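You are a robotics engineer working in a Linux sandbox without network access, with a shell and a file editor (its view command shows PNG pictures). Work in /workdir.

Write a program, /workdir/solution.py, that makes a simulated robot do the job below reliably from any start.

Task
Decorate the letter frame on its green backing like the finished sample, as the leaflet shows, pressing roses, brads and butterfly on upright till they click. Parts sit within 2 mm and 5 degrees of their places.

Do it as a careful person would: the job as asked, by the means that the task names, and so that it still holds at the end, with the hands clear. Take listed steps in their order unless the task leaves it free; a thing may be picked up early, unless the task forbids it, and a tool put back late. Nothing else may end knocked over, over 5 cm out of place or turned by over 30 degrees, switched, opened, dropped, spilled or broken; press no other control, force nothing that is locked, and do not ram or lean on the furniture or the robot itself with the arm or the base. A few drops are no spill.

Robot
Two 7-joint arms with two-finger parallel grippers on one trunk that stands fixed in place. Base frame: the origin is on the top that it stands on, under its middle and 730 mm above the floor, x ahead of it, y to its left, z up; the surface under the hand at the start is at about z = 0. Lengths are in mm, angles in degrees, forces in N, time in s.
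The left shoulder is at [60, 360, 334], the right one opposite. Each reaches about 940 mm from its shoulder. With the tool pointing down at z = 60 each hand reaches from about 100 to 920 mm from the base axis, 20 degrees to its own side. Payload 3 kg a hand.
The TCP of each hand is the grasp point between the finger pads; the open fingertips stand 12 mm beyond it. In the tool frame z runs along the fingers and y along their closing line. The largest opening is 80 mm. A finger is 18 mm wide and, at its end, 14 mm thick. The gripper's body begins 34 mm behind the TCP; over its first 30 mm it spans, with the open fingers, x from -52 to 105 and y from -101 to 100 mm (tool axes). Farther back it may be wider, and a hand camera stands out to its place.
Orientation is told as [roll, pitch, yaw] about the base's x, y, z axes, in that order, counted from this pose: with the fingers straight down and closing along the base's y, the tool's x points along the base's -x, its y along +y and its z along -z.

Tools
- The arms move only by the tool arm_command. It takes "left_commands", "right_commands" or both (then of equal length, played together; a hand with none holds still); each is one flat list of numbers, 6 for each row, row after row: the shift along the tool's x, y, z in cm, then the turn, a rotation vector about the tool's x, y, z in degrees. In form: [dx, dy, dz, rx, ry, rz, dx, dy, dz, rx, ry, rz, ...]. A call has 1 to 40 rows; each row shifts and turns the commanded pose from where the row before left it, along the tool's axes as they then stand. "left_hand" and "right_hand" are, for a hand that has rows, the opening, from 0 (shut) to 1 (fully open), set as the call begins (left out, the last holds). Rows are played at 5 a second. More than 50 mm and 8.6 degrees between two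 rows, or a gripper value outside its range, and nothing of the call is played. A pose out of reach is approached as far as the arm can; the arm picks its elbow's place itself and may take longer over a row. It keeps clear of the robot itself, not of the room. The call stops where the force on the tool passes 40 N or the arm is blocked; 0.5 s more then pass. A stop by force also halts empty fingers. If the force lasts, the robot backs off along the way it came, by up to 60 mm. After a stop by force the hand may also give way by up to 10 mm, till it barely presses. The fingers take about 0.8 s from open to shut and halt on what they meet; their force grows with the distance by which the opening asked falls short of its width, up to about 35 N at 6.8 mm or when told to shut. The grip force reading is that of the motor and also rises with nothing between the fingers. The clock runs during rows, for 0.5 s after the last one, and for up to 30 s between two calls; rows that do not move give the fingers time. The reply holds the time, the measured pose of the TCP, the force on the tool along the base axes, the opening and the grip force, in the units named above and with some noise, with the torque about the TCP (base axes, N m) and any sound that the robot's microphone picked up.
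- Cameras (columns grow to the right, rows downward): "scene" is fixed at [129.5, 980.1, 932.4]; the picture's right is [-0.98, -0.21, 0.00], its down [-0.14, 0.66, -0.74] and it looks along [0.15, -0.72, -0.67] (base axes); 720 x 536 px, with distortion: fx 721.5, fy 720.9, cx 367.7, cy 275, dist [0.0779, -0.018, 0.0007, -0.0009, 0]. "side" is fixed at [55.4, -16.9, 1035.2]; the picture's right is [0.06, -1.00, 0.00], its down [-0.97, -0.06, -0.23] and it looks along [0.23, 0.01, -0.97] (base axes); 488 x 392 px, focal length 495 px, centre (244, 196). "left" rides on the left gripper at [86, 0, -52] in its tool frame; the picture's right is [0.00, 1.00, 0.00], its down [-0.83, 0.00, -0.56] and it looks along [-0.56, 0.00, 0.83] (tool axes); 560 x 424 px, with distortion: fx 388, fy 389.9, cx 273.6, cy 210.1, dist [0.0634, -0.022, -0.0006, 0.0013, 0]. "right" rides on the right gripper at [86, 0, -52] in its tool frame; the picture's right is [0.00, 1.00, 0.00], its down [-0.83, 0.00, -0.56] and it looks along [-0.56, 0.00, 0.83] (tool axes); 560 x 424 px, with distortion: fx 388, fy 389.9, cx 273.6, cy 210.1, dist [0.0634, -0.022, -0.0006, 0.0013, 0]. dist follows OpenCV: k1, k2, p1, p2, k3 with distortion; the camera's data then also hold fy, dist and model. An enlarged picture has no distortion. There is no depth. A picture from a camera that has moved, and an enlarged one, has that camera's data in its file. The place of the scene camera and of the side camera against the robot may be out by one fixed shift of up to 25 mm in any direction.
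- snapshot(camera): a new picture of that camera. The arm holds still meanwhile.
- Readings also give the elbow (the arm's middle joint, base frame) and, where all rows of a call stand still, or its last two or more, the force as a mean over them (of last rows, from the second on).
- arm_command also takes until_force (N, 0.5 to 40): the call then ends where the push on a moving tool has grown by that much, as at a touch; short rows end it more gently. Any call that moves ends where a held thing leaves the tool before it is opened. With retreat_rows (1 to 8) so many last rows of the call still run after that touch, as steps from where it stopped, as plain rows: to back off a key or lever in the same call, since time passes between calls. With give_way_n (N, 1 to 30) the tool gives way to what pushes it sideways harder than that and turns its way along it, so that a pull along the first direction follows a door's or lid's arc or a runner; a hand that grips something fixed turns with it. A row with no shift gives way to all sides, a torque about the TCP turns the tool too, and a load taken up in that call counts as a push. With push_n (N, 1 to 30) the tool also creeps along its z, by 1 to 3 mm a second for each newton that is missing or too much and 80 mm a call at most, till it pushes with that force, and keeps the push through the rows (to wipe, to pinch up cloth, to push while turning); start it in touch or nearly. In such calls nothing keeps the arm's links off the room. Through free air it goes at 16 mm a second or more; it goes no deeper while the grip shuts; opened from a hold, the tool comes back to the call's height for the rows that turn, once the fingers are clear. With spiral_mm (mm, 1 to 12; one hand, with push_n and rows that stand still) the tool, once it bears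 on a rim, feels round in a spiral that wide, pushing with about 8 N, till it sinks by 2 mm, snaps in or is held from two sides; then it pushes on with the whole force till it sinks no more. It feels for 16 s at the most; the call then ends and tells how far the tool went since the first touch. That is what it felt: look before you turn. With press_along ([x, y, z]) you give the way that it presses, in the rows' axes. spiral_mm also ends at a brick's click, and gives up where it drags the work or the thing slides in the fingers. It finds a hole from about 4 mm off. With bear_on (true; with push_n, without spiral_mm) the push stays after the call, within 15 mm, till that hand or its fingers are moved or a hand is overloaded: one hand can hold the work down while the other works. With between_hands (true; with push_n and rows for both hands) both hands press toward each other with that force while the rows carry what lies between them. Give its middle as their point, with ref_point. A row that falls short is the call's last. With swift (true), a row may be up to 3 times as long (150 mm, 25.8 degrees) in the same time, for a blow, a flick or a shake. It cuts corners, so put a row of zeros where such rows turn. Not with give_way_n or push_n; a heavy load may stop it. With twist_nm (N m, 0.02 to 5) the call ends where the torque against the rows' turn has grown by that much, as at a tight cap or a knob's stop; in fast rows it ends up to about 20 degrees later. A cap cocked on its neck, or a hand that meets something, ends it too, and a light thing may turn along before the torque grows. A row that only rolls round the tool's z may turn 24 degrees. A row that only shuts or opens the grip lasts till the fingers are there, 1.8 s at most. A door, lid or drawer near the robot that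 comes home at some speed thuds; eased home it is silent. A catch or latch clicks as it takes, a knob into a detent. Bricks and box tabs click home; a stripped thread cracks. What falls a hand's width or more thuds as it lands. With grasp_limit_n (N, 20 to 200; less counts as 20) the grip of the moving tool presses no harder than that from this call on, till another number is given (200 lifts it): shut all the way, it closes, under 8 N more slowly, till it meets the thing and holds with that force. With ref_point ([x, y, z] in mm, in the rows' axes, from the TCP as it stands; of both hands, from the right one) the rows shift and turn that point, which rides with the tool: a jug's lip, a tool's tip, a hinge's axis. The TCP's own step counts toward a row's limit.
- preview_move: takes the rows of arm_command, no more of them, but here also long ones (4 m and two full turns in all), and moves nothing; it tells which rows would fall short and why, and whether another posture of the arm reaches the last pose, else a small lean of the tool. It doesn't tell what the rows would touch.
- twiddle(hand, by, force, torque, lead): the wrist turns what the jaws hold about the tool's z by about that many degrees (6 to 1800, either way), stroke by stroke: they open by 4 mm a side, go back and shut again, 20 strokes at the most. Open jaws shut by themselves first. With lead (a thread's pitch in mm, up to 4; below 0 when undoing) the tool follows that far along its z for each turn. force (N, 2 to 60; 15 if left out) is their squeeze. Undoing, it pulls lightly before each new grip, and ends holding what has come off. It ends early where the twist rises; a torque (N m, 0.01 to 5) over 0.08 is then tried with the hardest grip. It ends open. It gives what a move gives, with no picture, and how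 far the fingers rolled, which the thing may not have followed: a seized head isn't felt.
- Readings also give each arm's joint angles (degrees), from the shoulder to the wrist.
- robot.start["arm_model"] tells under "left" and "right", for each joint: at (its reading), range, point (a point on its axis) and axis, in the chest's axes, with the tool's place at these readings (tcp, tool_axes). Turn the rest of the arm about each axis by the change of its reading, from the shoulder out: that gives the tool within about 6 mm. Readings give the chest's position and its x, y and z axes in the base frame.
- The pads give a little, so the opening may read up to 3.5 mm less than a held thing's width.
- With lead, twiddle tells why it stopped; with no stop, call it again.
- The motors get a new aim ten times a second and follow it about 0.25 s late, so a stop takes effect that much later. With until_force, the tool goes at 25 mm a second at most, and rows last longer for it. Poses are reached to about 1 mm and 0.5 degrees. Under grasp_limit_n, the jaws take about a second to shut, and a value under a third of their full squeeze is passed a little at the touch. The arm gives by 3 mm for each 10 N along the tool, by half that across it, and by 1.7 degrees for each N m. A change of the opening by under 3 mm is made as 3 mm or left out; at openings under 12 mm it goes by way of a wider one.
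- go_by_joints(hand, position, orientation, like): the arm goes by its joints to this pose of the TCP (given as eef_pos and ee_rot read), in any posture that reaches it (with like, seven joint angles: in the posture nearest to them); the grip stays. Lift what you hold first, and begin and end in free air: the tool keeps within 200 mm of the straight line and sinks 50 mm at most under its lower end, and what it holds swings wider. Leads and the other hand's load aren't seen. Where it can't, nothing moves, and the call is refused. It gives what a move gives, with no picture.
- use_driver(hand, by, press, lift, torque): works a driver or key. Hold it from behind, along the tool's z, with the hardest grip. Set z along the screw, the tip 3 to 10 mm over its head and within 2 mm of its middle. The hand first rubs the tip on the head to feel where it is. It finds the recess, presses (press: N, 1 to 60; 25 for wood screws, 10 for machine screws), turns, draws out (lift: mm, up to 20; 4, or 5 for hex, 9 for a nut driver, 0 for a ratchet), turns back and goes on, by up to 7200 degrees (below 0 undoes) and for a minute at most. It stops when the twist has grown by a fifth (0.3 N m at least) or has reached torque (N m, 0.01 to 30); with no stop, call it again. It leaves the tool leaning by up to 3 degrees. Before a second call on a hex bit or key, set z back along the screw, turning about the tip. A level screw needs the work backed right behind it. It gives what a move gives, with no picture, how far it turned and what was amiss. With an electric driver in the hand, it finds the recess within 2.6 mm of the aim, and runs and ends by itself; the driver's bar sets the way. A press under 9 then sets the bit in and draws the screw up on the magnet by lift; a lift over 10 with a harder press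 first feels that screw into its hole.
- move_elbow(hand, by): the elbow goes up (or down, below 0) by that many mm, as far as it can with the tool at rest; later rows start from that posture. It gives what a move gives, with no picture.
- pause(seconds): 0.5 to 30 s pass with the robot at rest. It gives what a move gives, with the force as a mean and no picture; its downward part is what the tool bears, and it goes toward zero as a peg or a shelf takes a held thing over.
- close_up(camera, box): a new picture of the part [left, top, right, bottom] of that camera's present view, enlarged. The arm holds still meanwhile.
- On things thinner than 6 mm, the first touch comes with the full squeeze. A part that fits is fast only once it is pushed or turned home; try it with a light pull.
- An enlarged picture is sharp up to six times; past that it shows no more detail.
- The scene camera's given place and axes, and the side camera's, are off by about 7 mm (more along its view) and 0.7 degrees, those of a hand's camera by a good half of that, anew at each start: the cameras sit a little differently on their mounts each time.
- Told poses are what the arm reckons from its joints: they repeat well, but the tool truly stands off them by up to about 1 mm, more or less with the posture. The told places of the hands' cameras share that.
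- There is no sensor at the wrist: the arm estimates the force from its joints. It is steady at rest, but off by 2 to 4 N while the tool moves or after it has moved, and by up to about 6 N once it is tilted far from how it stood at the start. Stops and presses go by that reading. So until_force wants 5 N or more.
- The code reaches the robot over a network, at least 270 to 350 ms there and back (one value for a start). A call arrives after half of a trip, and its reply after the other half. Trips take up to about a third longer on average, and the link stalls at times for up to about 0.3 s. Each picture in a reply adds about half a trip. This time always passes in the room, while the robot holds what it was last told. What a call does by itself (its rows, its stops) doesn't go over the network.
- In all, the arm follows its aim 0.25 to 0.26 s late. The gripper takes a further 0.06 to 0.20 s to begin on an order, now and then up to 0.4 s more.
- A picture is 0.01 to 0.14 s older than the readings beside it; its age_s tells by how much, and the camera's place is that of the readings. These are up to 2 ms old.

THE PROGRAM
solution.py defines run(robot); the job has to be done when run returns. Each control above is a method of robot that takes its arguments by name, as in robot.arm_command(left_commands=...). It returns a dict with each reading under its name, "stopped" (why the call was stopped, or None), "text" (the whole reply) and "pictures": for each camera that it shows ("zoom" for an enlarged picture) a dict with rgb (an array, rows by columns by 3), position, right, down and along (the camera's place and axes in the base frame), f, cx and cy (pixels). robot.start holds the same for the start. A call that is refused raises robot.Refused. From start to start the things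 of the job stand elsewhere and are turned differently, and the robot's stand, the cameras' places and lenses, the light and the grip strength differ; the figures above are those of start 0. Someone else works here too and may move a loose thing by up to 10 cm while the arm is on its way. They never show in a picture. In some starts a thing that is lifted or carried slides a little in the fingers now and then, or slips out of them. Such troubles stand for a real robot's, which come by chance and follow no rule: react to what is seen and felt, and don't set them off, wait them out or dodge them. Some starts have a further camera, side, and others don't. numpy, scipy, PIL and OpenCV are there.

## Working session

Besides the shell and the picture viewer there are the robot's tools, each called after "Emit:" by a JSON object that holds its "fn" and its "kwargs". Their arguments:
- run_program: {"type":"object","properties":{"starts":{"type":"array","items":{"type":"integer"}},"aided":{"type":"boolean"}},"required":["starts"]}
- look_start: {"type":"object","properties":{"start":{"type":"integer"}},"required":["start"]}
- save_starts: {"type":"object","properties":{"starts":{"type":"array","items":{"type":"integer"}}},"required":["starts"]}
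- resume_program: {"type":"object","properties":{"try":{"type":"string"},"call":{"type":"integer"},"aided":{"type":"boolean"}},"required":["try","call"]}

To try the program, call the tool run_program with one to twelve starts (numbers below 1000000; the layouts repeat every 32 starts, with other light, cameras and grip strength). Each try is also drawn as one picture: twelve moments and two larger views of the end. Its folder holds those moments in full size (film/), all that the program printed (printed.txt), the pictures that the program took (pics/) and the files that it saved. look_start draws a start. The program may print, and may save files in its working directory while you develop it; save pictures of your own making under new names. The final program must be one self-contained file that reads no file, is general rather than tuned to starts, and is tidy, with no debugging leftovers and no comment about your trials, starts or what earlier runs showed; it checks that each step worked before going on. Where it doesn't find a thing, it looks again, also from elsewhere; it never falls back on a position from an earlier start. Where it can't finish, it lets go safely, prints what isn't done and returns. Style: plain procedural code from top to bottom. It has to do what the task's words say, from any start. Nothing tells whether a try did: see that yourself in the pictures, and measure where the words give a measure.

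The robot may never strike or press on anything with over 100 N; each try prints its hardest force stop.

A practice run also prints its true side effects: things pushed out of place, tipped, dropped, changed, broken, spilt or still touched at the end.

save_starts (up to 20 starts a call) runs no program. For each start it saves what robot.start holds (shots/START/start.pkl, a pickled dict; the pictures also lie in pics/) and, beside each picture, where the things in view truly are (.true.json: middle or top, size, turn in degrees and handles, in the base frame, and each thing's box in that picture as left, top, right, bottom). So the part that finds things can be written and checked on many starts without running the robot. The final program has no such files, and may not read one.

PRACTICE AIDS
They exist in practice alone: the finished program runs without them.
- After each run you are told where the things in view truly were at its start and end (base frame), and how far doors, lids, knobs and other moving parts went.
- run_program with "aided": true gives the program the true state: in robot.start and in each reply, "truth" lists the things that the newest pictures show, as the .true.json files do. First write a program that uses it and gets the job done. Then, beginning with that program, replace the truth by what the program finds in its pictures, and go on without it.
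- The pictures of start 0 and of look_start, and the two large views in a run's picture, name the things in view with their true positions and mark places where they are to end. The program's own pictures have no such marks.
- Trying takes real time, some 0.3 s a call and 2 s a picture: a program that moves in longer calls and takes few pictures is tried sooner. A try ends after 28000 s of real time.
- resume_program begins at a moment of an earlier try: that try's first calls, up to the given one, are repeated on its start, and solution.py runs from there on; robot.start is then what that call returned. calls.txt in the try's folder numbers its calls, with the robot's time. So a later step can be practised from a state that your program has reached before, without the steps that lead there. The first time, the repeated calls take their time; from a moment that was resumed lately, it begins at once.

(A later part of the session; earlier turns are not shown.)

View /workdir/v/a.png

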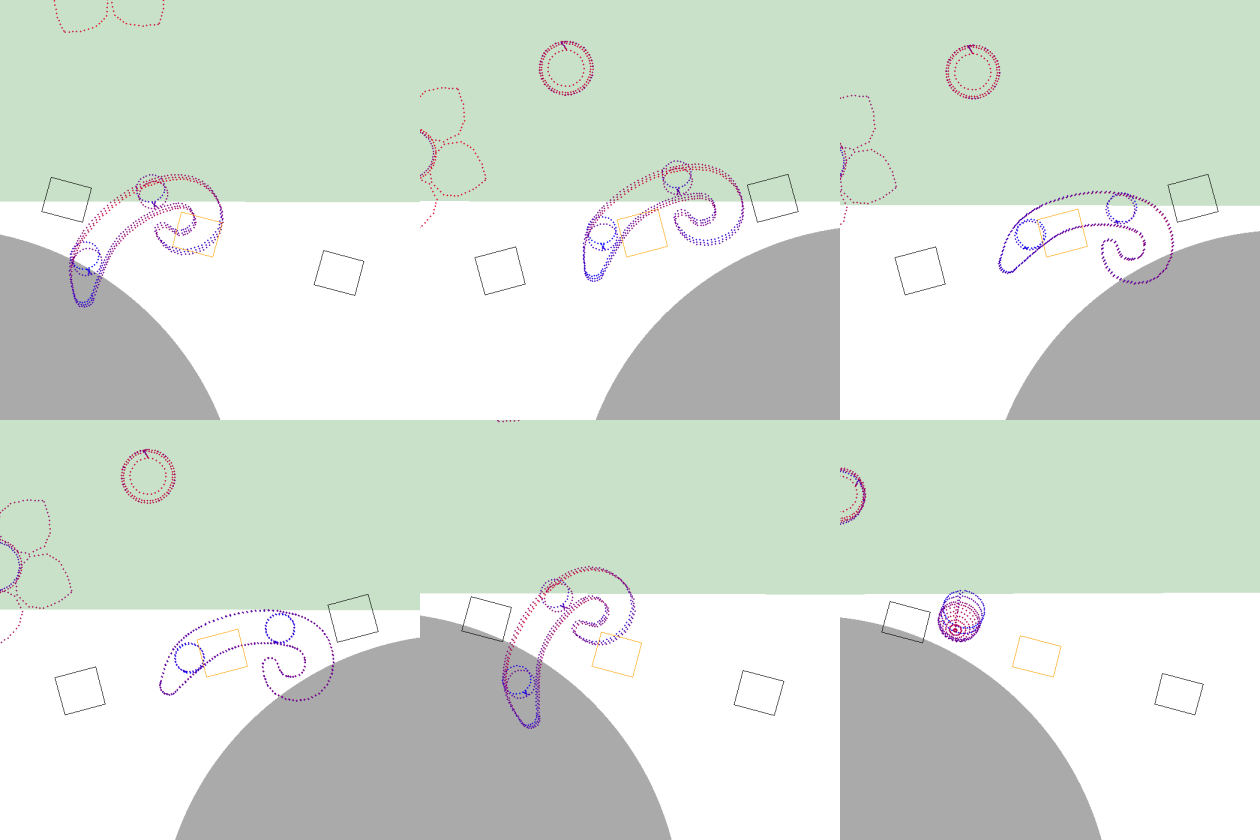

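```bash
cd /workdir && wc -l src/* && cat build.py dev_head.py
```

```text
    13 src/00_head.py
   201 src/10_arm.py
   240 src/20_motion.py
   100 src/30_pictures.py
   125 src/35_edges.py
    59 src/40_tables.py
    93 src/42_shapes.py
    53 src/44_kinds.py
    75 src/45_fitting.py
   177 src/50_spotting.py
   246 src/55_search.py
   352 src/60_planning.py
   270 src/70_handling.py
   127 src/80_seating.py
   150 src/90_run.py
  2281 total
import glob,sys
def source(skip=()):
    return '\n\n'.join(open(f).read().rstrip()+'\n' for f in sorted(glob.glob('/workdir/src/*.py')) if not any(k in f for k in skip))
def load():
    import types; m=types.ModuleType('sol'); exec(compile(source(),'sol','exec'),m.__dict__); return m
if __name__=='__main__':
    s=source()
    for f in sys.argv[1:]: s+='\n\n'+open(f).read()
    open('/workdir/solution.py','w').write(s)
import pickle,time,os,builtins,traceback
LOG=open('log.txt','a'); VF=open('views.pkl','ab'); TILES=[]; DEV=SimpleNamespace(n=0,job=None,t0=time.time())
np.set_printoptions(suppress=True,linewidth=200,precision=2)
def print(*a,**k): builtins.print(*a,**k,file=LOG,flush=True)
def r1(a,n=1): return str(np.round(np.asarray(a,float),n).tolist()).replace(' ','')
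class Spy:
    def __init__(s,r): s.r=r; s.start=r.start; s.n=0; s.Refused=r.Refused
    def __getattr__(s,k):
        def f(**a):
            s.n+=1
            try: r=getattr(s.r,k)(**a)
            except s.Refused as e: print('REFUSED',k,e,{q:v for q,v in a.items() if 'commands' not in q}); raise
            if k in('snapshot','close_up','preview_move'): return r
            h=a.get('hand') or ('left' if 'left_commands' in a else 'right')
            extra=[l for l in r['text'].split('\n') if not l.startswith(('t:','left_','right_','chest','left joints allow','right joints allow'))]
            opts={k:round(v,2) if isinstance(v,float) else v for k,v in a.items() if k not in('hand','position','orientation','like') and 'commands' not in k}
            print(f"  [{s.n}] t{r.get('t')} {k[:3]} {h[0]} {r.get(h+'_eef_pos')} {r.get(h+'_ee_rot')} F{r.get(h+'_wrist_force')} o{r.get(h+'_opening')}/{r.get(h+'_finger_force')}".replace(', ',','),r1(r.get(h+'_joint angles'),0).replace('.0','') if k[0]=='g' else '',opts or '',*extra,'STOP' if r['stopped'] else '')
            return r
        return f
def hook(name,after=None,before=None):
    f=globals()[name]
    def g(*a,**k):
        b=before(*a,**k) if before else None
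        r=f(*a,**k)
        if after: after(r,b,*a,**k)
        return r
    globals()[name]=g
def tile(v,kind,p,R,text,size=200):
    px,n,d=expected_edges(v,SHAPES[kind],p,R); c=(px.min(0)+px.max(0))/2; k=size/(np.ptp(px,axis=0).max()*1.3+6)
    if kind in('frame','backing'): c,k=np.array([280,210]),size/560
    im=cv2.warpAffine(np.ascontiguousarray(v.rgb[...,::-1]),np.array([[k,0,size/2-c[0]*k],[0,k,size/2-c[1]*k]]),(size,size),flags=cv2.INTER_CUBIC)
    im=np.uint8(np.clip(255*(im/max(np.percentile(im,98),1))**.85,0,255))
    for q,r in zip((px-c)*k+size/2,d): cv2.circle(im,tuple(np.round(np.clip(q,-999,999)*8).astype(int).tolist()),4,(255,255,0) if r else (255,0,0),-1,cv2.LINE_AA,3)
    cv2.putText(im,f'{v.n} {text}',(2,12),0,.42,(0,0,0),3); cv2.putText(im,f'{v.n} {text}',(2,12),0,.42,(255,255,255))
    os.makedirs('tiles',exist_ok=True); cv2.imwrite(f'tiles/{v.n:03d}_{text.split()[0]}.png',im)
def desc(p): return f'{p.kind} {r1(p.p)} yaw {heading(p.R[:,0]):.1f} tilt {tilt_of(p.R):.1f}'
def a_job(job,b,robot): job.robot=Spy(robot); DEV.job=job
def a_photo(v,b,job,hand,*a):
    DEV.n+=1; v.n=DEV.n; DEV.view=v
    pickle.dump(dict({k:x for k,x in vars(v).items() if k not in('tones','slopes','hidden','directions','rgb')},png=cv2.imencode('.png',v.rgb)[1],hand=hand,fix=job.fix[hand],call=job.robot.n,
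        parts=[(q.kind,q.p,q.R) for q in job.loose],seated=[(q.kind,q.p,q.R) for q in seated_parts(job)],backing=(job.backing.p,job.backing.R)),VF); VF.flush()
def a_ident(r,b,v,kinds,point,reach):
    print('ident',v.n,len(kinds),r1(point,0),r and f'{desc(r)} m{r.merit:.0f} s{r.share:.2f} o{r.off:.2f}')
    if r: tile(v,r.kind,r.p,r.R,'id '+r.kind)
def a_measure(r,b,views,part):
    print('measure',[v.n for v in views],desc(part),f's{r:.2f} moved',r1(part.p-b[0],2),r1(twist_of(part.R@b[1].T)))
    for v in views: tile(v,part.kind,part.p,part.R,'ms '+part.kind)
def a_settle(r,b,job,views,part):
    if part.p is not b[0]: print('settle',desc(part))
def a_hold(r,b,job,*a):
    h=job.held.hold; m=SHAPES[job.held.kind].middle
    print('hold',DEV.view.n,job.held.kind,'shift',r1(h[0]+h[1]@m-b[0]-b[1]@m,2),'turn',r1(twist_of(h[1]@b[1].T)),f's{job.held.share:.2f}','at',r1(h[0]),'axis',r1(h[1][:,2],3)); tile(DEV.view,job.held.kind,job.held.p,job.held.R,'hold')
def a_board(r,b,job,q,views,*a):
    print('base',[v.n for v in views],q.kind,r1(r[0],2),round(heading(r[1][:,0]),2),'moved',r1(r[0]-q.p,2),f's{r[2]:.2f}'); tile(views[-1],q.kind,r[0],r[1],'base')
def a_plan(p,b,job,part,seat,*a): print('plan',part.kind,p.hand,r1(p.p),'yaw',round(heading(-p.R[:,0])),'lean',round(np.degrees(np.arctan2(p.R[2,0],-p.R[2,2]))),'w',round(p.width,1),'cost',round(p.cost,1),'direct' if p.turns is not None else 'STAGE')
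def a_fill(r,b,job,seat):
    e=''
    if seat.part:
        p,R=seat_pose(job,seat); q=seat.part; e=f"{r1((q.p-p)@R,2)} yaw {wrap(heading(R.T@q.R[:,0]),KINDS[q.kind].period):.1f} tilt {tilt_of(q.R):.1f} {r1(misplacement(job,seat,q))} s{q.share:.2f} {seat.flaw or ''}"
    print('SEAT',seat.kind,r1(seat.place,0),'t',job.now['t'],'real',round(time.time()-DEV.t0),'cpu',round(time.process_time()),'call',job.robot.n,'OK' if seat.part else 'MISSING',e)
hook('new_job',a_job); hook('photograph',a_photo); hook('identify',a_ident)
hook('measure',a_measure,lambda v,p:(p.p,p.R)); hook('settle',a_settle,lambda j,v,p:(p.p,p.R)); hook('sense_hold',a_hold,lambda job,*a:job.held.hold)
hook('fit_board',a_board); hook('best_plan',a_plan); hook('fill',a_fill)
for f in('lower_onto_pegs','thread_onto_peg'): hook(f,None,lambda job,seat,p,R:print('goal',r1(p-job.bias[job.hand])))
hook('inspect',lambda r,b,job,seat,part:print('inspect',desc(part),f's{part.share:.2f}',r1(misplacement(job,seat,part)),'clicked' if job.clicked else ''))
hook('calibrate_hand',lambda r,b,job,h:print('CAL',h,job.fix[h],job.bias[h],job.cast[h],job.backing.p))
hook('sweep',lambda r,b,job,h:print('LOOSE',len(job.loose),[(p.kind,r1(p.p,0),round(tilt_of(p.R)),round(p.merit)) for p in job.loose]))
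_run=run
def run(robot):
    try: _run(robot)
    except BaseException: print(traceback.format_exc()); builtins.print(traceback.format_exc()[-600:])
def a_recover(job):
    DEV.setbacks=getattr(DEV,'setbacks',0)+1
    if DEV.setbacks>DEV.most or job.now['t']>DEV.longest: raise KeyboardInterrupt('too many setbacks')
DEV.most=9; DEV.longest=2000
hook('recover',None,a_recover)
def b_fill(job,seat):
    pickle.dump((job.robot.n,[s is seat for s in job.seats].index(True),pickle.dumps({k:v for k,v in vars(job).items() if k not in('robot','now')})),SF); SF.flush()
SF=open('states.pkl','ab')
hook('fill',None,b_fill)

def b_slide(job,hand,legs,*a,**k): return postures_along(job,hand,legs)
def a_slide(r,way,job,hand,legs,*a,**k):
    J=joints_now(job,hand); c=ball_centres(hand,np.array([way[-1],J]),ARM_BALLS); gaps=(np.minimum(room_distance(job,c),c[...,2]+10)-ARM_BALLS[:,4]).min(1)
    if not r and (abs(J-way[-1]).max()>4 or gaps.min()<15): print('DRIFT',hand,r1(way[0],0),r1(way[-1],0),r1(J,0),'gaps',r1(gaps,0))
hook('slide',a_slide,b_slide)
hook('way_to_lay_down',lambda r,b,job,hand,part:print('lay',r1(r[0]),'yaw',round(heading(-r[1][:,0])),'lean',round(np.degrees(np.arctan2(r[1][2,0],-r[1][2,2]))),'tilt',round(tilt_of(r[1]@part.hold[1]))))
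hook('best_nudge',lambda r,b,job,part:print('nudge',desc(part),r.hand,r1(r.p),r1(r.end),'o',r.opening,'yaw',round(heading(-r.R[:,0])),'lean',round(np.degrees(np.arctan2(r.R[2,0],-r.R[2,2]))),'cost',round(r.cost,1)))
```

```bash
cd /workdir && cat src/00_head* src/10_arm* src/20_motion*
```

```text
"""Decorates the letter frame: finds the parts with the hand cameras and sets them on their pegs in the leaflet's order."""
import re
from itertools import product
from types import SimpleNamespace

import cv2
import numpy as np
from numpy.linalg import norm
from scipy.interpolate import CubicSpline
from scipy.optimize import least_squares
from scipy.spatial.transform import Rotation


# ---------------------------------------------------------------- geometry

UP = np.array([0.0, 0.0, 1.0])
DOWN = np.diag([-1.0, 1.0, -1.0])


def turn(axis, degrees):
    """Rotation matrices about x, y or z (axis 0, 1, 2) for one angle or many."""
    a = np.radians(degrees)
    i, j = (axis + 1) % 3, (axis + 2) % 3
    R = np.zeros(np.shape(a) + (3, 3))
    R[..., axis, axis] = 1
    R[..., i, i] = R[..., j, j] = np.cos(a)
    R[..., j, i] = np.sin(a)
    R[..., i, j] = -np.sin(a)
    return R


def twist(vector):
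    """Rotation matrix of a rotation vector in degrees."""
    return Rotation.from_rotvec(vector, degrees=True).as_matrix()


def twist_of(R):
    return Rotation.from_matrix(R).as_rotvec(degrees=True)


def tool_axes(yaw, lean=0.0, roll=0.0):
    """Tool pointing down; a positive lean tips it about its closing line, raising the camera."""
    return turn(2, yaw) @ turn(1, lean) @ turn(0, roll) @ DOWN


def wrap(degrees, period=360.0):
    return (degrees + period / 2) % period - period / 2


def unit(v):
    return v / np.maximum(norm(v, axis=-1, keepdims=True), 1e-9)


def heading(v):
    return np.degrees(np.arctan2(v[1], v[0]))


def within(points, width, height, u=0.0, v=0.0):
    return (abs(points[..., 0] - u) < width / 2) & (abs(points[..., 1] - v) < height / 2)


def tilt_of(R):
    return np.degrees(np.arctan2(norm(R[:2, 2]), R[2, 2]))


# ---------------------------------------------------------------- the arms' model

HANDS = ("left", "right")
OTHER = {"left": "right", "right": "left"}
MIRROR = {"left": -1.0, "right": 1.0}
SHOULDER = {"left": np.array([60.0, 360.0, 334.0]), "right": np.array([60.0, -360.0, 334.0])}
LINKS = [(0, 0, 0), (0, 0, -90), (0, 316, 90), (82.5, 0, 90), (-82.5, 384, -90), (0, 0, 90), (88, 0, 90)]
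JOINT_LOW = np.array([-164.0, -99, -164, 6, -125, -12, -209])
JOINT_HIGH = np.array([164.0, 99, 164, 169, 125, 179, 119])
REST = np.array([0.0, -42, 0, 115, 0, 107, 0])
LEVERS = np.array([300.0, 300, 300, 1, 1, 1])

# Balls that cover an arm: link, centre in that link's axes, radius. Link 7 is the tool.
ARM_BALLS = np.array(
    [(1, 0, 0, z, 62) for z in (-65, 0, 65)]
    + [(2, 0, 0, z, 60) for z in (-230, -170, -110)] + [(2, 35, 35, -55, 58)]
    + [(3, 0, 0, z, 60) for z in (-52, 0, 52)] + [(3, -45, 45, 30, 58)]
    + [(4, 0, 0, -285, 60), (4, 0, 15, -225, 58), (4, 0, 60, -165, 40), (4, 0, 80, -115, 32),
       (4, 0, 80, -65, 38), (4, 0, 65, 0, 54), (4, 0, 0, 0, 54)]
    + [(6, 0, 0, z, 47) for z in (-35, 5, 45, 70)] + [(6, 38, 38, 80, 26), (6, 50, 50, 80, 22)], float)
TOOL_BALLS = np.array(
    [(7, 0, y, z, 25) for y in (-80, -48, -16, 16, 48, 80) for z in (-58, -98)]
    + [(7, -36, 0, -58, 21), (7, 55, 0, -74, 12), (7, 87, 0, -54, 20)], float)
NO_LOAD = np.zeros((0, 5))
FINGERTIP = 12.0


def link_frames(hand, joints):
    """Origins and axes of the seven links and the tool for each row of joint readings."""
    s = MIRROR[hand]
    q = np.atleast_2d(joints) * [s, 1, s, -1, s, -1, s] + [0, 0, 0, 0, 0, 180, 45 * s]
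    p, R = np.tile(SHOULDER[hand], (len(q), 1)), np.tile(np.eye(3), (len(q), 1, 1))
    origins, axes = [], []
    for i, (a, d, alpha) in enumerate(LINKS):
        p = p + R[:, :, 0] * a
        R = R @ turn(0, alpha) @ turn(2, q[:, i])
        p = p + R[:, :, 2] * d
        origins.append(p)
        axes.append(R)
    origins.append(p + R[:, :, 2] * 207)
    axes.append(R @ turn(2, 180 - 45 * s))
    return np.stack(origins, 1), np.stack(axes, 1)


def postures(hand, p, R, step=6.0):
    """All joint readings that put the tool at this pose, the last joint taken in steps."""
    s = MIRROR[hand]
    q7 = np.arange(-162, 163, step)
    R6 = R @ turn(2, 45 * s - 180 - q7) @ turn(0, -90)
    v = SHOULDER[hand] - (p - 207 * R[:, 2] - 88 * R6[:, :, 0])
    upper, fore = np.hypot(316, 82.5), np.hypot(384, 82.5)
    bend = (upper ** 2 + fore ** 2 - (v * v).sum(1)) / (2 * upper * fore)
    q4 = np.arccos(np.clip(bend, -1, 1)) - np.arctan(82.5 / 316) - np.arctan(82.5 / 384) - np.pi
    across = np.sign(82.5 - 82.5 * np.cos(q4) - 316 * np.sin(q4))
    v6 = np.einsum("nij,ni->nj", R6, v)
    along = (82.5 * np.sin(q4) - 316 * np.cos(q4) - 384) / np.hypot(v6[:, 0], v6[:, 1])
    ok = (abs(bend) < 1) & (abs(along) < 1)
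    q4, q7, R6, v, v6, across, along = (a[ok] for a in (np.degrees(q4), q7, R6, v, v6, across, along))
    found = []
    for wrist in (1, -1):
        q6 = np.degrees(np.arctan2(v6[:, 0], v6[:, 1]) + wrist * np.arccos(along))
        R5 = R6 @ turn(2, -q6) @ turn(0, -90)
        v5 = np.einsum("nij,ni->jn", R5, v)
        q5 = -np.degrees(np.arctan2(v5[1] * across, v5[0] * across))
        R3 = R5 @ turn(2, -q5) @ turn(0, 90) @ turn(2, -q4) @ turn(0, -90)
        for e in (1, -1):
            q1 = np.degrees(np.arctan2(e * R3[:, 1, 2], e * R3[:, 0, 2]))
            q2 = e * np.degrees(np.arccos(np.clip(R3[:, 2, 2], -1, 1)))
            q3 = np.degrees(np.arctan2(e * R3[:, 2, 1], -e * R3[:, 2, 0]))
            found.append(np.c_[s * q1, q2, s * q3, -q4, s * q5, wrap(180 - q6), s * q7 - 45])
    J = np.concatenate(found)
    return J[((J > JOINT_LOW + 1) & (J < JOINT_HIGH - 1)).all(1)]


def ball_centres(hand, joints, balls):
    origins, axes = link_frames(hand, joints)
    link = balls[:, 0].astype(int)
    return origins[:, link] + np.einsum("nkij,kj->nki", axes[:, link], balls[:, 1:4])


def box_distance(c, low, high):
    return norm(np.maximum(np.maximum(np.subtract(low, c), c - high), 0), axis=-1)


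def room_distance(job, c):
    """Distance of points from the walls, the cupboard, the leaflet and sample, the pole and the fixed cameras."""
    x, y, z = c[..., 0], c[..., 1], c[..., 2]
    middle = job.backing.p[1]
    display = np.maximum.reduce([(520 + 0.5 * z - x) / 1.118, z - 272, y - middle - 370])
    rise = np.maximum(z - 120, 0)
    pole = np.hypot(x + 0.09 * rise, y) - 22 - 0.2 * rise
    foot = np.minimum(box_distance(c, (-125, -30, 85), (72, 30, 122)), np.maximum(np.hypot(x, y) - 47, z - 90))
    chair = np.maximum(x + 170, z - 260)
    cameras = [norm(c - place, axis=-1) - 60 for place in job.fixed_cameras]
    cupboard = np.hypot(np.maximum(495 - x, 0), np.maximum(825 - z, 0))
    bracket = np.maximum(0.63 * (750 - x) + 0.776 * (715 - z), 560 - x)
    return np.minimum.reduce([745 - x, y - middle + 625, display, pole, foot, chair, cupboard, bracket] + cameras)


def column_distance(hand, c):
    """Distance of points from the space round an arm's foot and column that the controller keeps free."""
    x, y = c[..., 0] - 60, c[..., 1] - 0.99 * SHOULDER[hand][1]
    drums = [np.stack([np.hypot(np.maximum(x, rear), y) - radius, c[..., 2] - top])
             for radius, top, rear in ((102, 95, 0), (91, 146, -np.inf), (70, 300, -np.inf))]
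    return np.min([np.minimum(d.max(0), 0) + norm(np.maximum(d, 0), axis=0) for d in drums], 0)


def foot_distance(c):
    return np.minimum(*[column_distance(hand, c) for hand in HANDS])


def ball_gaps(a, a_radius, b, b_radius):
    """The least gap between two sets of balls, in each posture."""
    squared = (a * a).sum(2)[:, :, None] + (b * b).sum(2)[:, None] - 2 * a @ b.transpose(0, 2, 1)
    return (np.sqrt(np.maximum(squared, 0)) - a_radius[:, None] - b_radius).min((1, 2))


def other_arm_gaps(hand, centres, radius, other):
    """The gap from an arm's balls to the berth that is kept round the other arm; it is widest at the shoulder."""
    balls = np.r_[ARM_BALLS, TOOL_BALLS]
    return ball_gaps(centres, radius, ball_centres(OTHER[hand], other, balls), balls[:, 4] + np.where(balls[:, 0] <= 2, 62, 30))


def clearance(job, hand, joints, floor=0.0, other=REST, opening=80.0):
    """Free space round an arm and its load in each posture: to the room, the other arm, itself and a level floor."""
    balls = np.r_[ARM_BALLS, TOOL_BALLS, [(7, 0, side * (opening / 2 + 6), 0, 10) for side in (-1, 0, 1)], job.load[hand]]
    link, radius = balls[:, 0], balls[:, 4]
    c = ball_centres(hand, joints, balls)
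    fixed = np.minimum.reduce([room_distance(job, c), column_distance(OTHER[hand], c), c[..., 2] - floor])
    fixed[:, link >= 4] = np.minimum(fixed[:, link >= 4], column_distance(hand, c[:, link >= 4]))
    wrist, inner = (link >= 6) | (link == 4) & (balls[:, 3] > -100), link <= 2
    return np.minimum.reduce([(fixed - radius).min(1), other_arm_gaps(hand, c, radius, other),
                              ball_gaps(c[:, wrist], radius[wrist], c[:, inner], radius[inner])])


def jacobians(hand, joints):
    """How the tool shifts and turns for each radian of each joint's reading."""
    s = MIRROR[hand]
    origins, axes = link_frames(hand, joints)
    spins = axes[:, :7, :, 2] * np.array([s, 1, s, -1, s, -1, s])[:, None]
    return np.concatenate([np.cross(spins, origins[:, 7:] - origins[:, :7]), spins], 2).transpose(0, 2, 1)


def strain(hand, joints):
    """How awkward each posture is: near a joint's end, near a singularity, or with the elbow swung out."""
    weakest = np.linalg.svd(jacobians(hand, joints) / LEVERS[:, None], compute_uv=False)[:, -1]
    room = np.minimum(joints - JOINT_LOW, JOINT_HIGH - joints) / [15, 12, 15, 18, 15, 12, 20]
    return (np.maximum(1 - room, 0) ** 2 @ [10, 10, 10, 5, 10, 10, 10] + 6 * np.maximum(1 - weakest / 0.2, 0) ** 2
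            + (joints[:, 2] / 110) ** 2 + (joints[:, 4] / 160) ** 2 + (joints[:, 0] / 130) ** 2)
# ---------------------------------------------------------------- moving

CRUISE_FLOOR = 44.0
TOUCH = 8.0
STILL = [0.0] * 6
MOST_ROWS = 40


class Setback(Exception):
    """A step did not come off; the caller looks again and tries anew."""


def pose(job, hand):
    """The tool's measured place and axes."""
    turned = Rotation.from_euler("xyz", job.now[hand + "_ee_rot"], degrees=True).as_matrix()
    return job.now[hand + "_eef_pos"] + job.bias[hand], turned @ DOWN


def joints_now(job, hand):
    return np.array(job.now[hand + "_joint angles"], float)


def opening_now(job, hand):
    return job.now[hand + "_opening"]


def forget(job, part):
    job.loose = [other for other in job.loose if other is not part]


def lose(job, part, where):
    """Notes that a part is no longer where it was, and where to look for it first."""
    forget(job, part)
    job.lost_at = np.r_[where[:2], 0]


def give_up_load(job):
    """Notes that the held part has left the fingers."""
    part, job.held, job.load[job.hand] = job.held, None, NO_LOAD
    lose(job, part, pose(job, job.hand)[0])
    raise Setback(f"the {part.kind} has slipped out of the fingers")


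def loss_reported(job):
    return "left the tool" in str(job.now["stopped"])


def load_is_gone(job):
    """Whether the held part has left the fingers. A soft one is held too lightly to feel, so the camera decides."""
    part, opening = job.held, opening_now(job, job.hand)
    if KINDS[part.kind].soft:
        if loss_reported(job):
            sense_hold(job, firm_hold(part), part.share)
        return loss_reported(job) and part.share < 0.3
    return loss_reported(job) or opening < 4 or opening < part.grip - 0.5 and job.now[job.hand + "_finger_force"] < 1


def command(job, hand, control, arguments):
    """Runs a control of the robot, listens for a part clicking on or popping off, and notices if the held part has gone."""
    try:
        job.now = control(**arguments)
    except job.robot.Refused as refusal:
        raise Setback(f"the arm refused a move: {refusal}") from None
    stopped = job.now["stopped"]
    for sound in re.findall("snap|click|pop", " ".join(re.findall("heard.*", job.now["text"]))):
        job.clicked = sound != "pop"
    if stopped or "out of reach" in job.now["text"] or norm(pose(job, hand)[0] - job.aim[hand][0]) > 20:
        job.aim[hand] = pose(job, hand)
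    if job.held and hand == job.hand and load_is_gone(job):
        give_up_load(job)
    return stopped


def play(job, hand, rows, opening=None, **options):
    """One arm_command for one hand; gives the reason if it was stopped."""
    options[hand + "_commands"] = [float(v) for row in rows for v in row]
    if opening is not None:
        options[hand + "_hand"] = float(np.clip(opening / 80, 0, 1))
    return command(job, hand, job.robot.arm_command, options)


def postures_along(job, hand, legs):
    """The postures in which the controller will follow straight legs; it turns the joints as little as it can."""
    way, (p0, R0) = [joints_now(job, hand)], pose(job, hand)
    for p, R, _ in legs:
        change = np.r_[p - p0, np.radians(twist_of(R @ R0.T))] / LEVERS
        count = int(norm(change) / 0.03) + 1
        for _ in range(count):
            step = np.linalg.lstsq(jacobians(hand, way[-1])[0] / LEVERS[:, None], change / count, rcond=0.005)[0]
            way.append(way[-1] + np.degrees(step))
        p0, R0 = p, R
    return np.array(way)


def arm_stays_clear(job, hand, legs):
    """Whether the arm's links keep off the room, the table and the other arm while the tool follows straight legs."""
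    c, radius = ball_centres(hand, postures_along(job, hand, legs), ARM_BALLS), ARM_BALLS[:, 4]
    gaps = np.minimum((np.minimum(room_distance(job, c), c[..., 2] + 10) - radius).min(1),
                      other_arm_gaps(hand, c, radius, joints_now(job, OTHER[hand])) + 20)
    return gaps.min() > min(5, gaps[0] - 2)


def slide(job, hand, legs, rest=0, **options):
    """Moves the tool along straight legs, each given by the place and axes at its end and a speed."""
    if not arm_stays_clear(job, hand, legs):
        raise Setback("the arm would brush against the room")
    rows = []
    for p, R, speed in legs:
        p0, R0 = job.aim[hand]
        spin = twist_of(R0.T @ R)
        count = int(np.ceil(max(norm(p - p0) / (0.2 * speed), norm(spin) / 8, 1)))
        rows += [np.r_[(R0 @ twist(spin * i / count)).T @ (p - p0) / count / 10, spin / count] for i in range(count)]
        job.aim[hand] = (p, R)
    rows += [STILL] * rest
    while len(rows) > MOST_ROWS:
        aim, first, rows = job.aim[hand], rows[:MOST_ROWS], rows[MOST_ROWS:]
        if play(job, hand, first, **options):
            return job.now["stopped"]
        job.aim[hand] = aim
    return play(job, hand, rows, **options)


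def move(job, hand, p, R, **options):
    """A straight move through free air that has to arrive."""
    if slide(job, hand, [(p, R, 150)], 1, **options) and loss_reported(job):
        slide(job, hand, [(p, R, 150)], 1, **options)
    if job.now["stopped"] or norm(pose(job, hand)[0] - p) > 4:
        raise Setback("the arm did not get to its place")


def descend(job, hand, legs, near, **options):
    """Goes down along legs till the tool touches something; tells whether it did.

    The force reading jumps at times, so a stop that is not near the end counts only if it comes twice at one place.
    """
    last = np.inf
    for _ in range(5):
        if not slide(job, hand, legs, until_force=TOUCH, **options):
            return False
        z = pose(job, hand)[0][2]
        if last - z < 1 or z - legs[-1][0][2] < near:
            break
        last, legs = z, [leg for leg in legs if leg[0][2] < z]
    return True


def between(a, b, step=4.0):
    return np.linspace(a, b, int(abs(b - a).max() / step) + 2)


def way_is_free(job, hand, a, b, needed):
    return clearance(job, hand, between(a, b), CRUISE_FLOOR - needed, joints_now(job, OTHER[hand])).min() >= needed


def find_way(job, hand, start, goal):
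    """Postures to pass through from start to goal, all clear of the room and the robot."""
    other = joints_now(job, OTHER[hand])
    most = clearance(job, hand, np.array([start, goal]), 0, other).min()
    for needed, every in product((min(20, most - 2), min(8, most - 5)), (1, 4)):
        if way_is_free(job, hand, start, goal, needed):
            return [goal]
        share = job.random.uniform(0, 1, (600, 1))
        vias = start + share * (goal - start) + job.random.normal(0, 1, (600, 7)) * job.random.uniform(3, 35, (600, 1))
        vias += job.random.uniform(0, 1, (600, 1)) ** 2 * (REST - vias) * [1, 1, 1, 1, 1, 1, 0]
        vias = np.clip(vias, JOINT_LOW + 8, JOINT_HIGH - 8)
        vias = vias[clearance(job, hand, vias, CRUISE_FLOOR, other) > 25]
        vias = vias[np.argsort(norm(vias - start, axis=1) + norm(vias - goal, axis=1))][::every][:100]
        outward, inward = [], []
        for via in vias:
            leaves, arrives = way_is_free(job, hand, start, via, needed), way_is_free(job, hand, via, goal, needed)
            if leaves and arrives:
                return [via, goal]
            if leaves or arrives:
                (outward if leaves else inward).append(via)
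        for a in outward[:6]:
            for b in inward[:6]:
                if way_is_free(job, hand, a, b, needed):
                    return [a, b, goal]
    raise Setback("there is no free way for the arm")


def reach_by_joints(job, hand, p, R, posture):
    """Sends the arm by its joints to a pose; tells whether the controller took the order."""
    angles, before = Rotation.from_matrix(R @ DOWN).as_euler("xyz", degrees=True), job.now
    try:
        command(job, hand, job.robot.go_by_joints, {
            "hand": hand, "position": (p - job.bias[hand]).tolist(), "orientation": angles.tolist(), "like": posture.tolist()})
    except Setback:
        if job.now is not before:
            raise
        return False
    job.aim[hand] = pose(job, hand) if job.now["stopped"] else (p, R)
    return True


def swing(job, hand, goal, target=None):
    """Takes the arm to a posture, in legs short enough to keep to the checked way.

    Where the controller will not go by the joints, the tool follows the same way by rows.
    """
    stops = [joints_now(job, hand)]
    for corner in find_way(job, hand, stops[0], goal):
        stops += list(between(stops[-1], corner, 75.0)[1:])
    for before, stop in zip(stops, stops[1:]):
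        origins, axes = link_frames(hand, between(before, stop, 10.0)[1:])
        legs = [(p, R, 180) for p, R in zip(origins[:, 7], axes[:, 7])]
        if target and stop is stops[-1]:
            legs[-1] = (*target, 180)
        p, R, _ = legs[-1]
        if not reach_by_joints(job, hand, p, R, stop):
            slide(job, hand, legs, 1)
        elif loss_reported(job):
            reach_by_joints(job, hand, p, R, stop)
        if job.now["stopped"] or norm(pose(job, hand)[0] - p) > 8:
            raise Setback("the arm was stopped on its way")


def park(job, hand):
    if abs(joints_now(job, hand) - REST).max() > 5:
        swing(job, hand, REST)


def best_posture(job, hand, p, R, near, floor=0.0, pull=1.0, opening=80.0):
    """The easiest posture for a tool pose, with a liking for those near a given one; and its cost."""
    J = postures(hand, p, R)
    if not len(J):
        return None, np.inf
    free = clearance(job, hand, J, floor, opening=opening)
    cost = strain(hand, J) + 6 * np.maximum(1 - free / 25, 0) ** 2 + 8 * np.maximum(3 - free, 0)
    elbow_room = room_distance(job, link_frames(hand, J)[0][:, 3]) - 60
    cost += pull * (norm(J - near, axis=1) / 150) ** 2 + 20 * np.maximum(1 - elbow_room / 90, 0) ** 2
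    return J[np.argmin(cost)], cost.min()


def go_to(job, hand, p, R, posture):
    """Takes the tool through free air to a pose, after getting the other arm out of the way."""
    park(job, OTHER[hand])
    job.hand = hand
    swing(job, hand, posture, (p, R))
    play(job, hand, [STILL])
```

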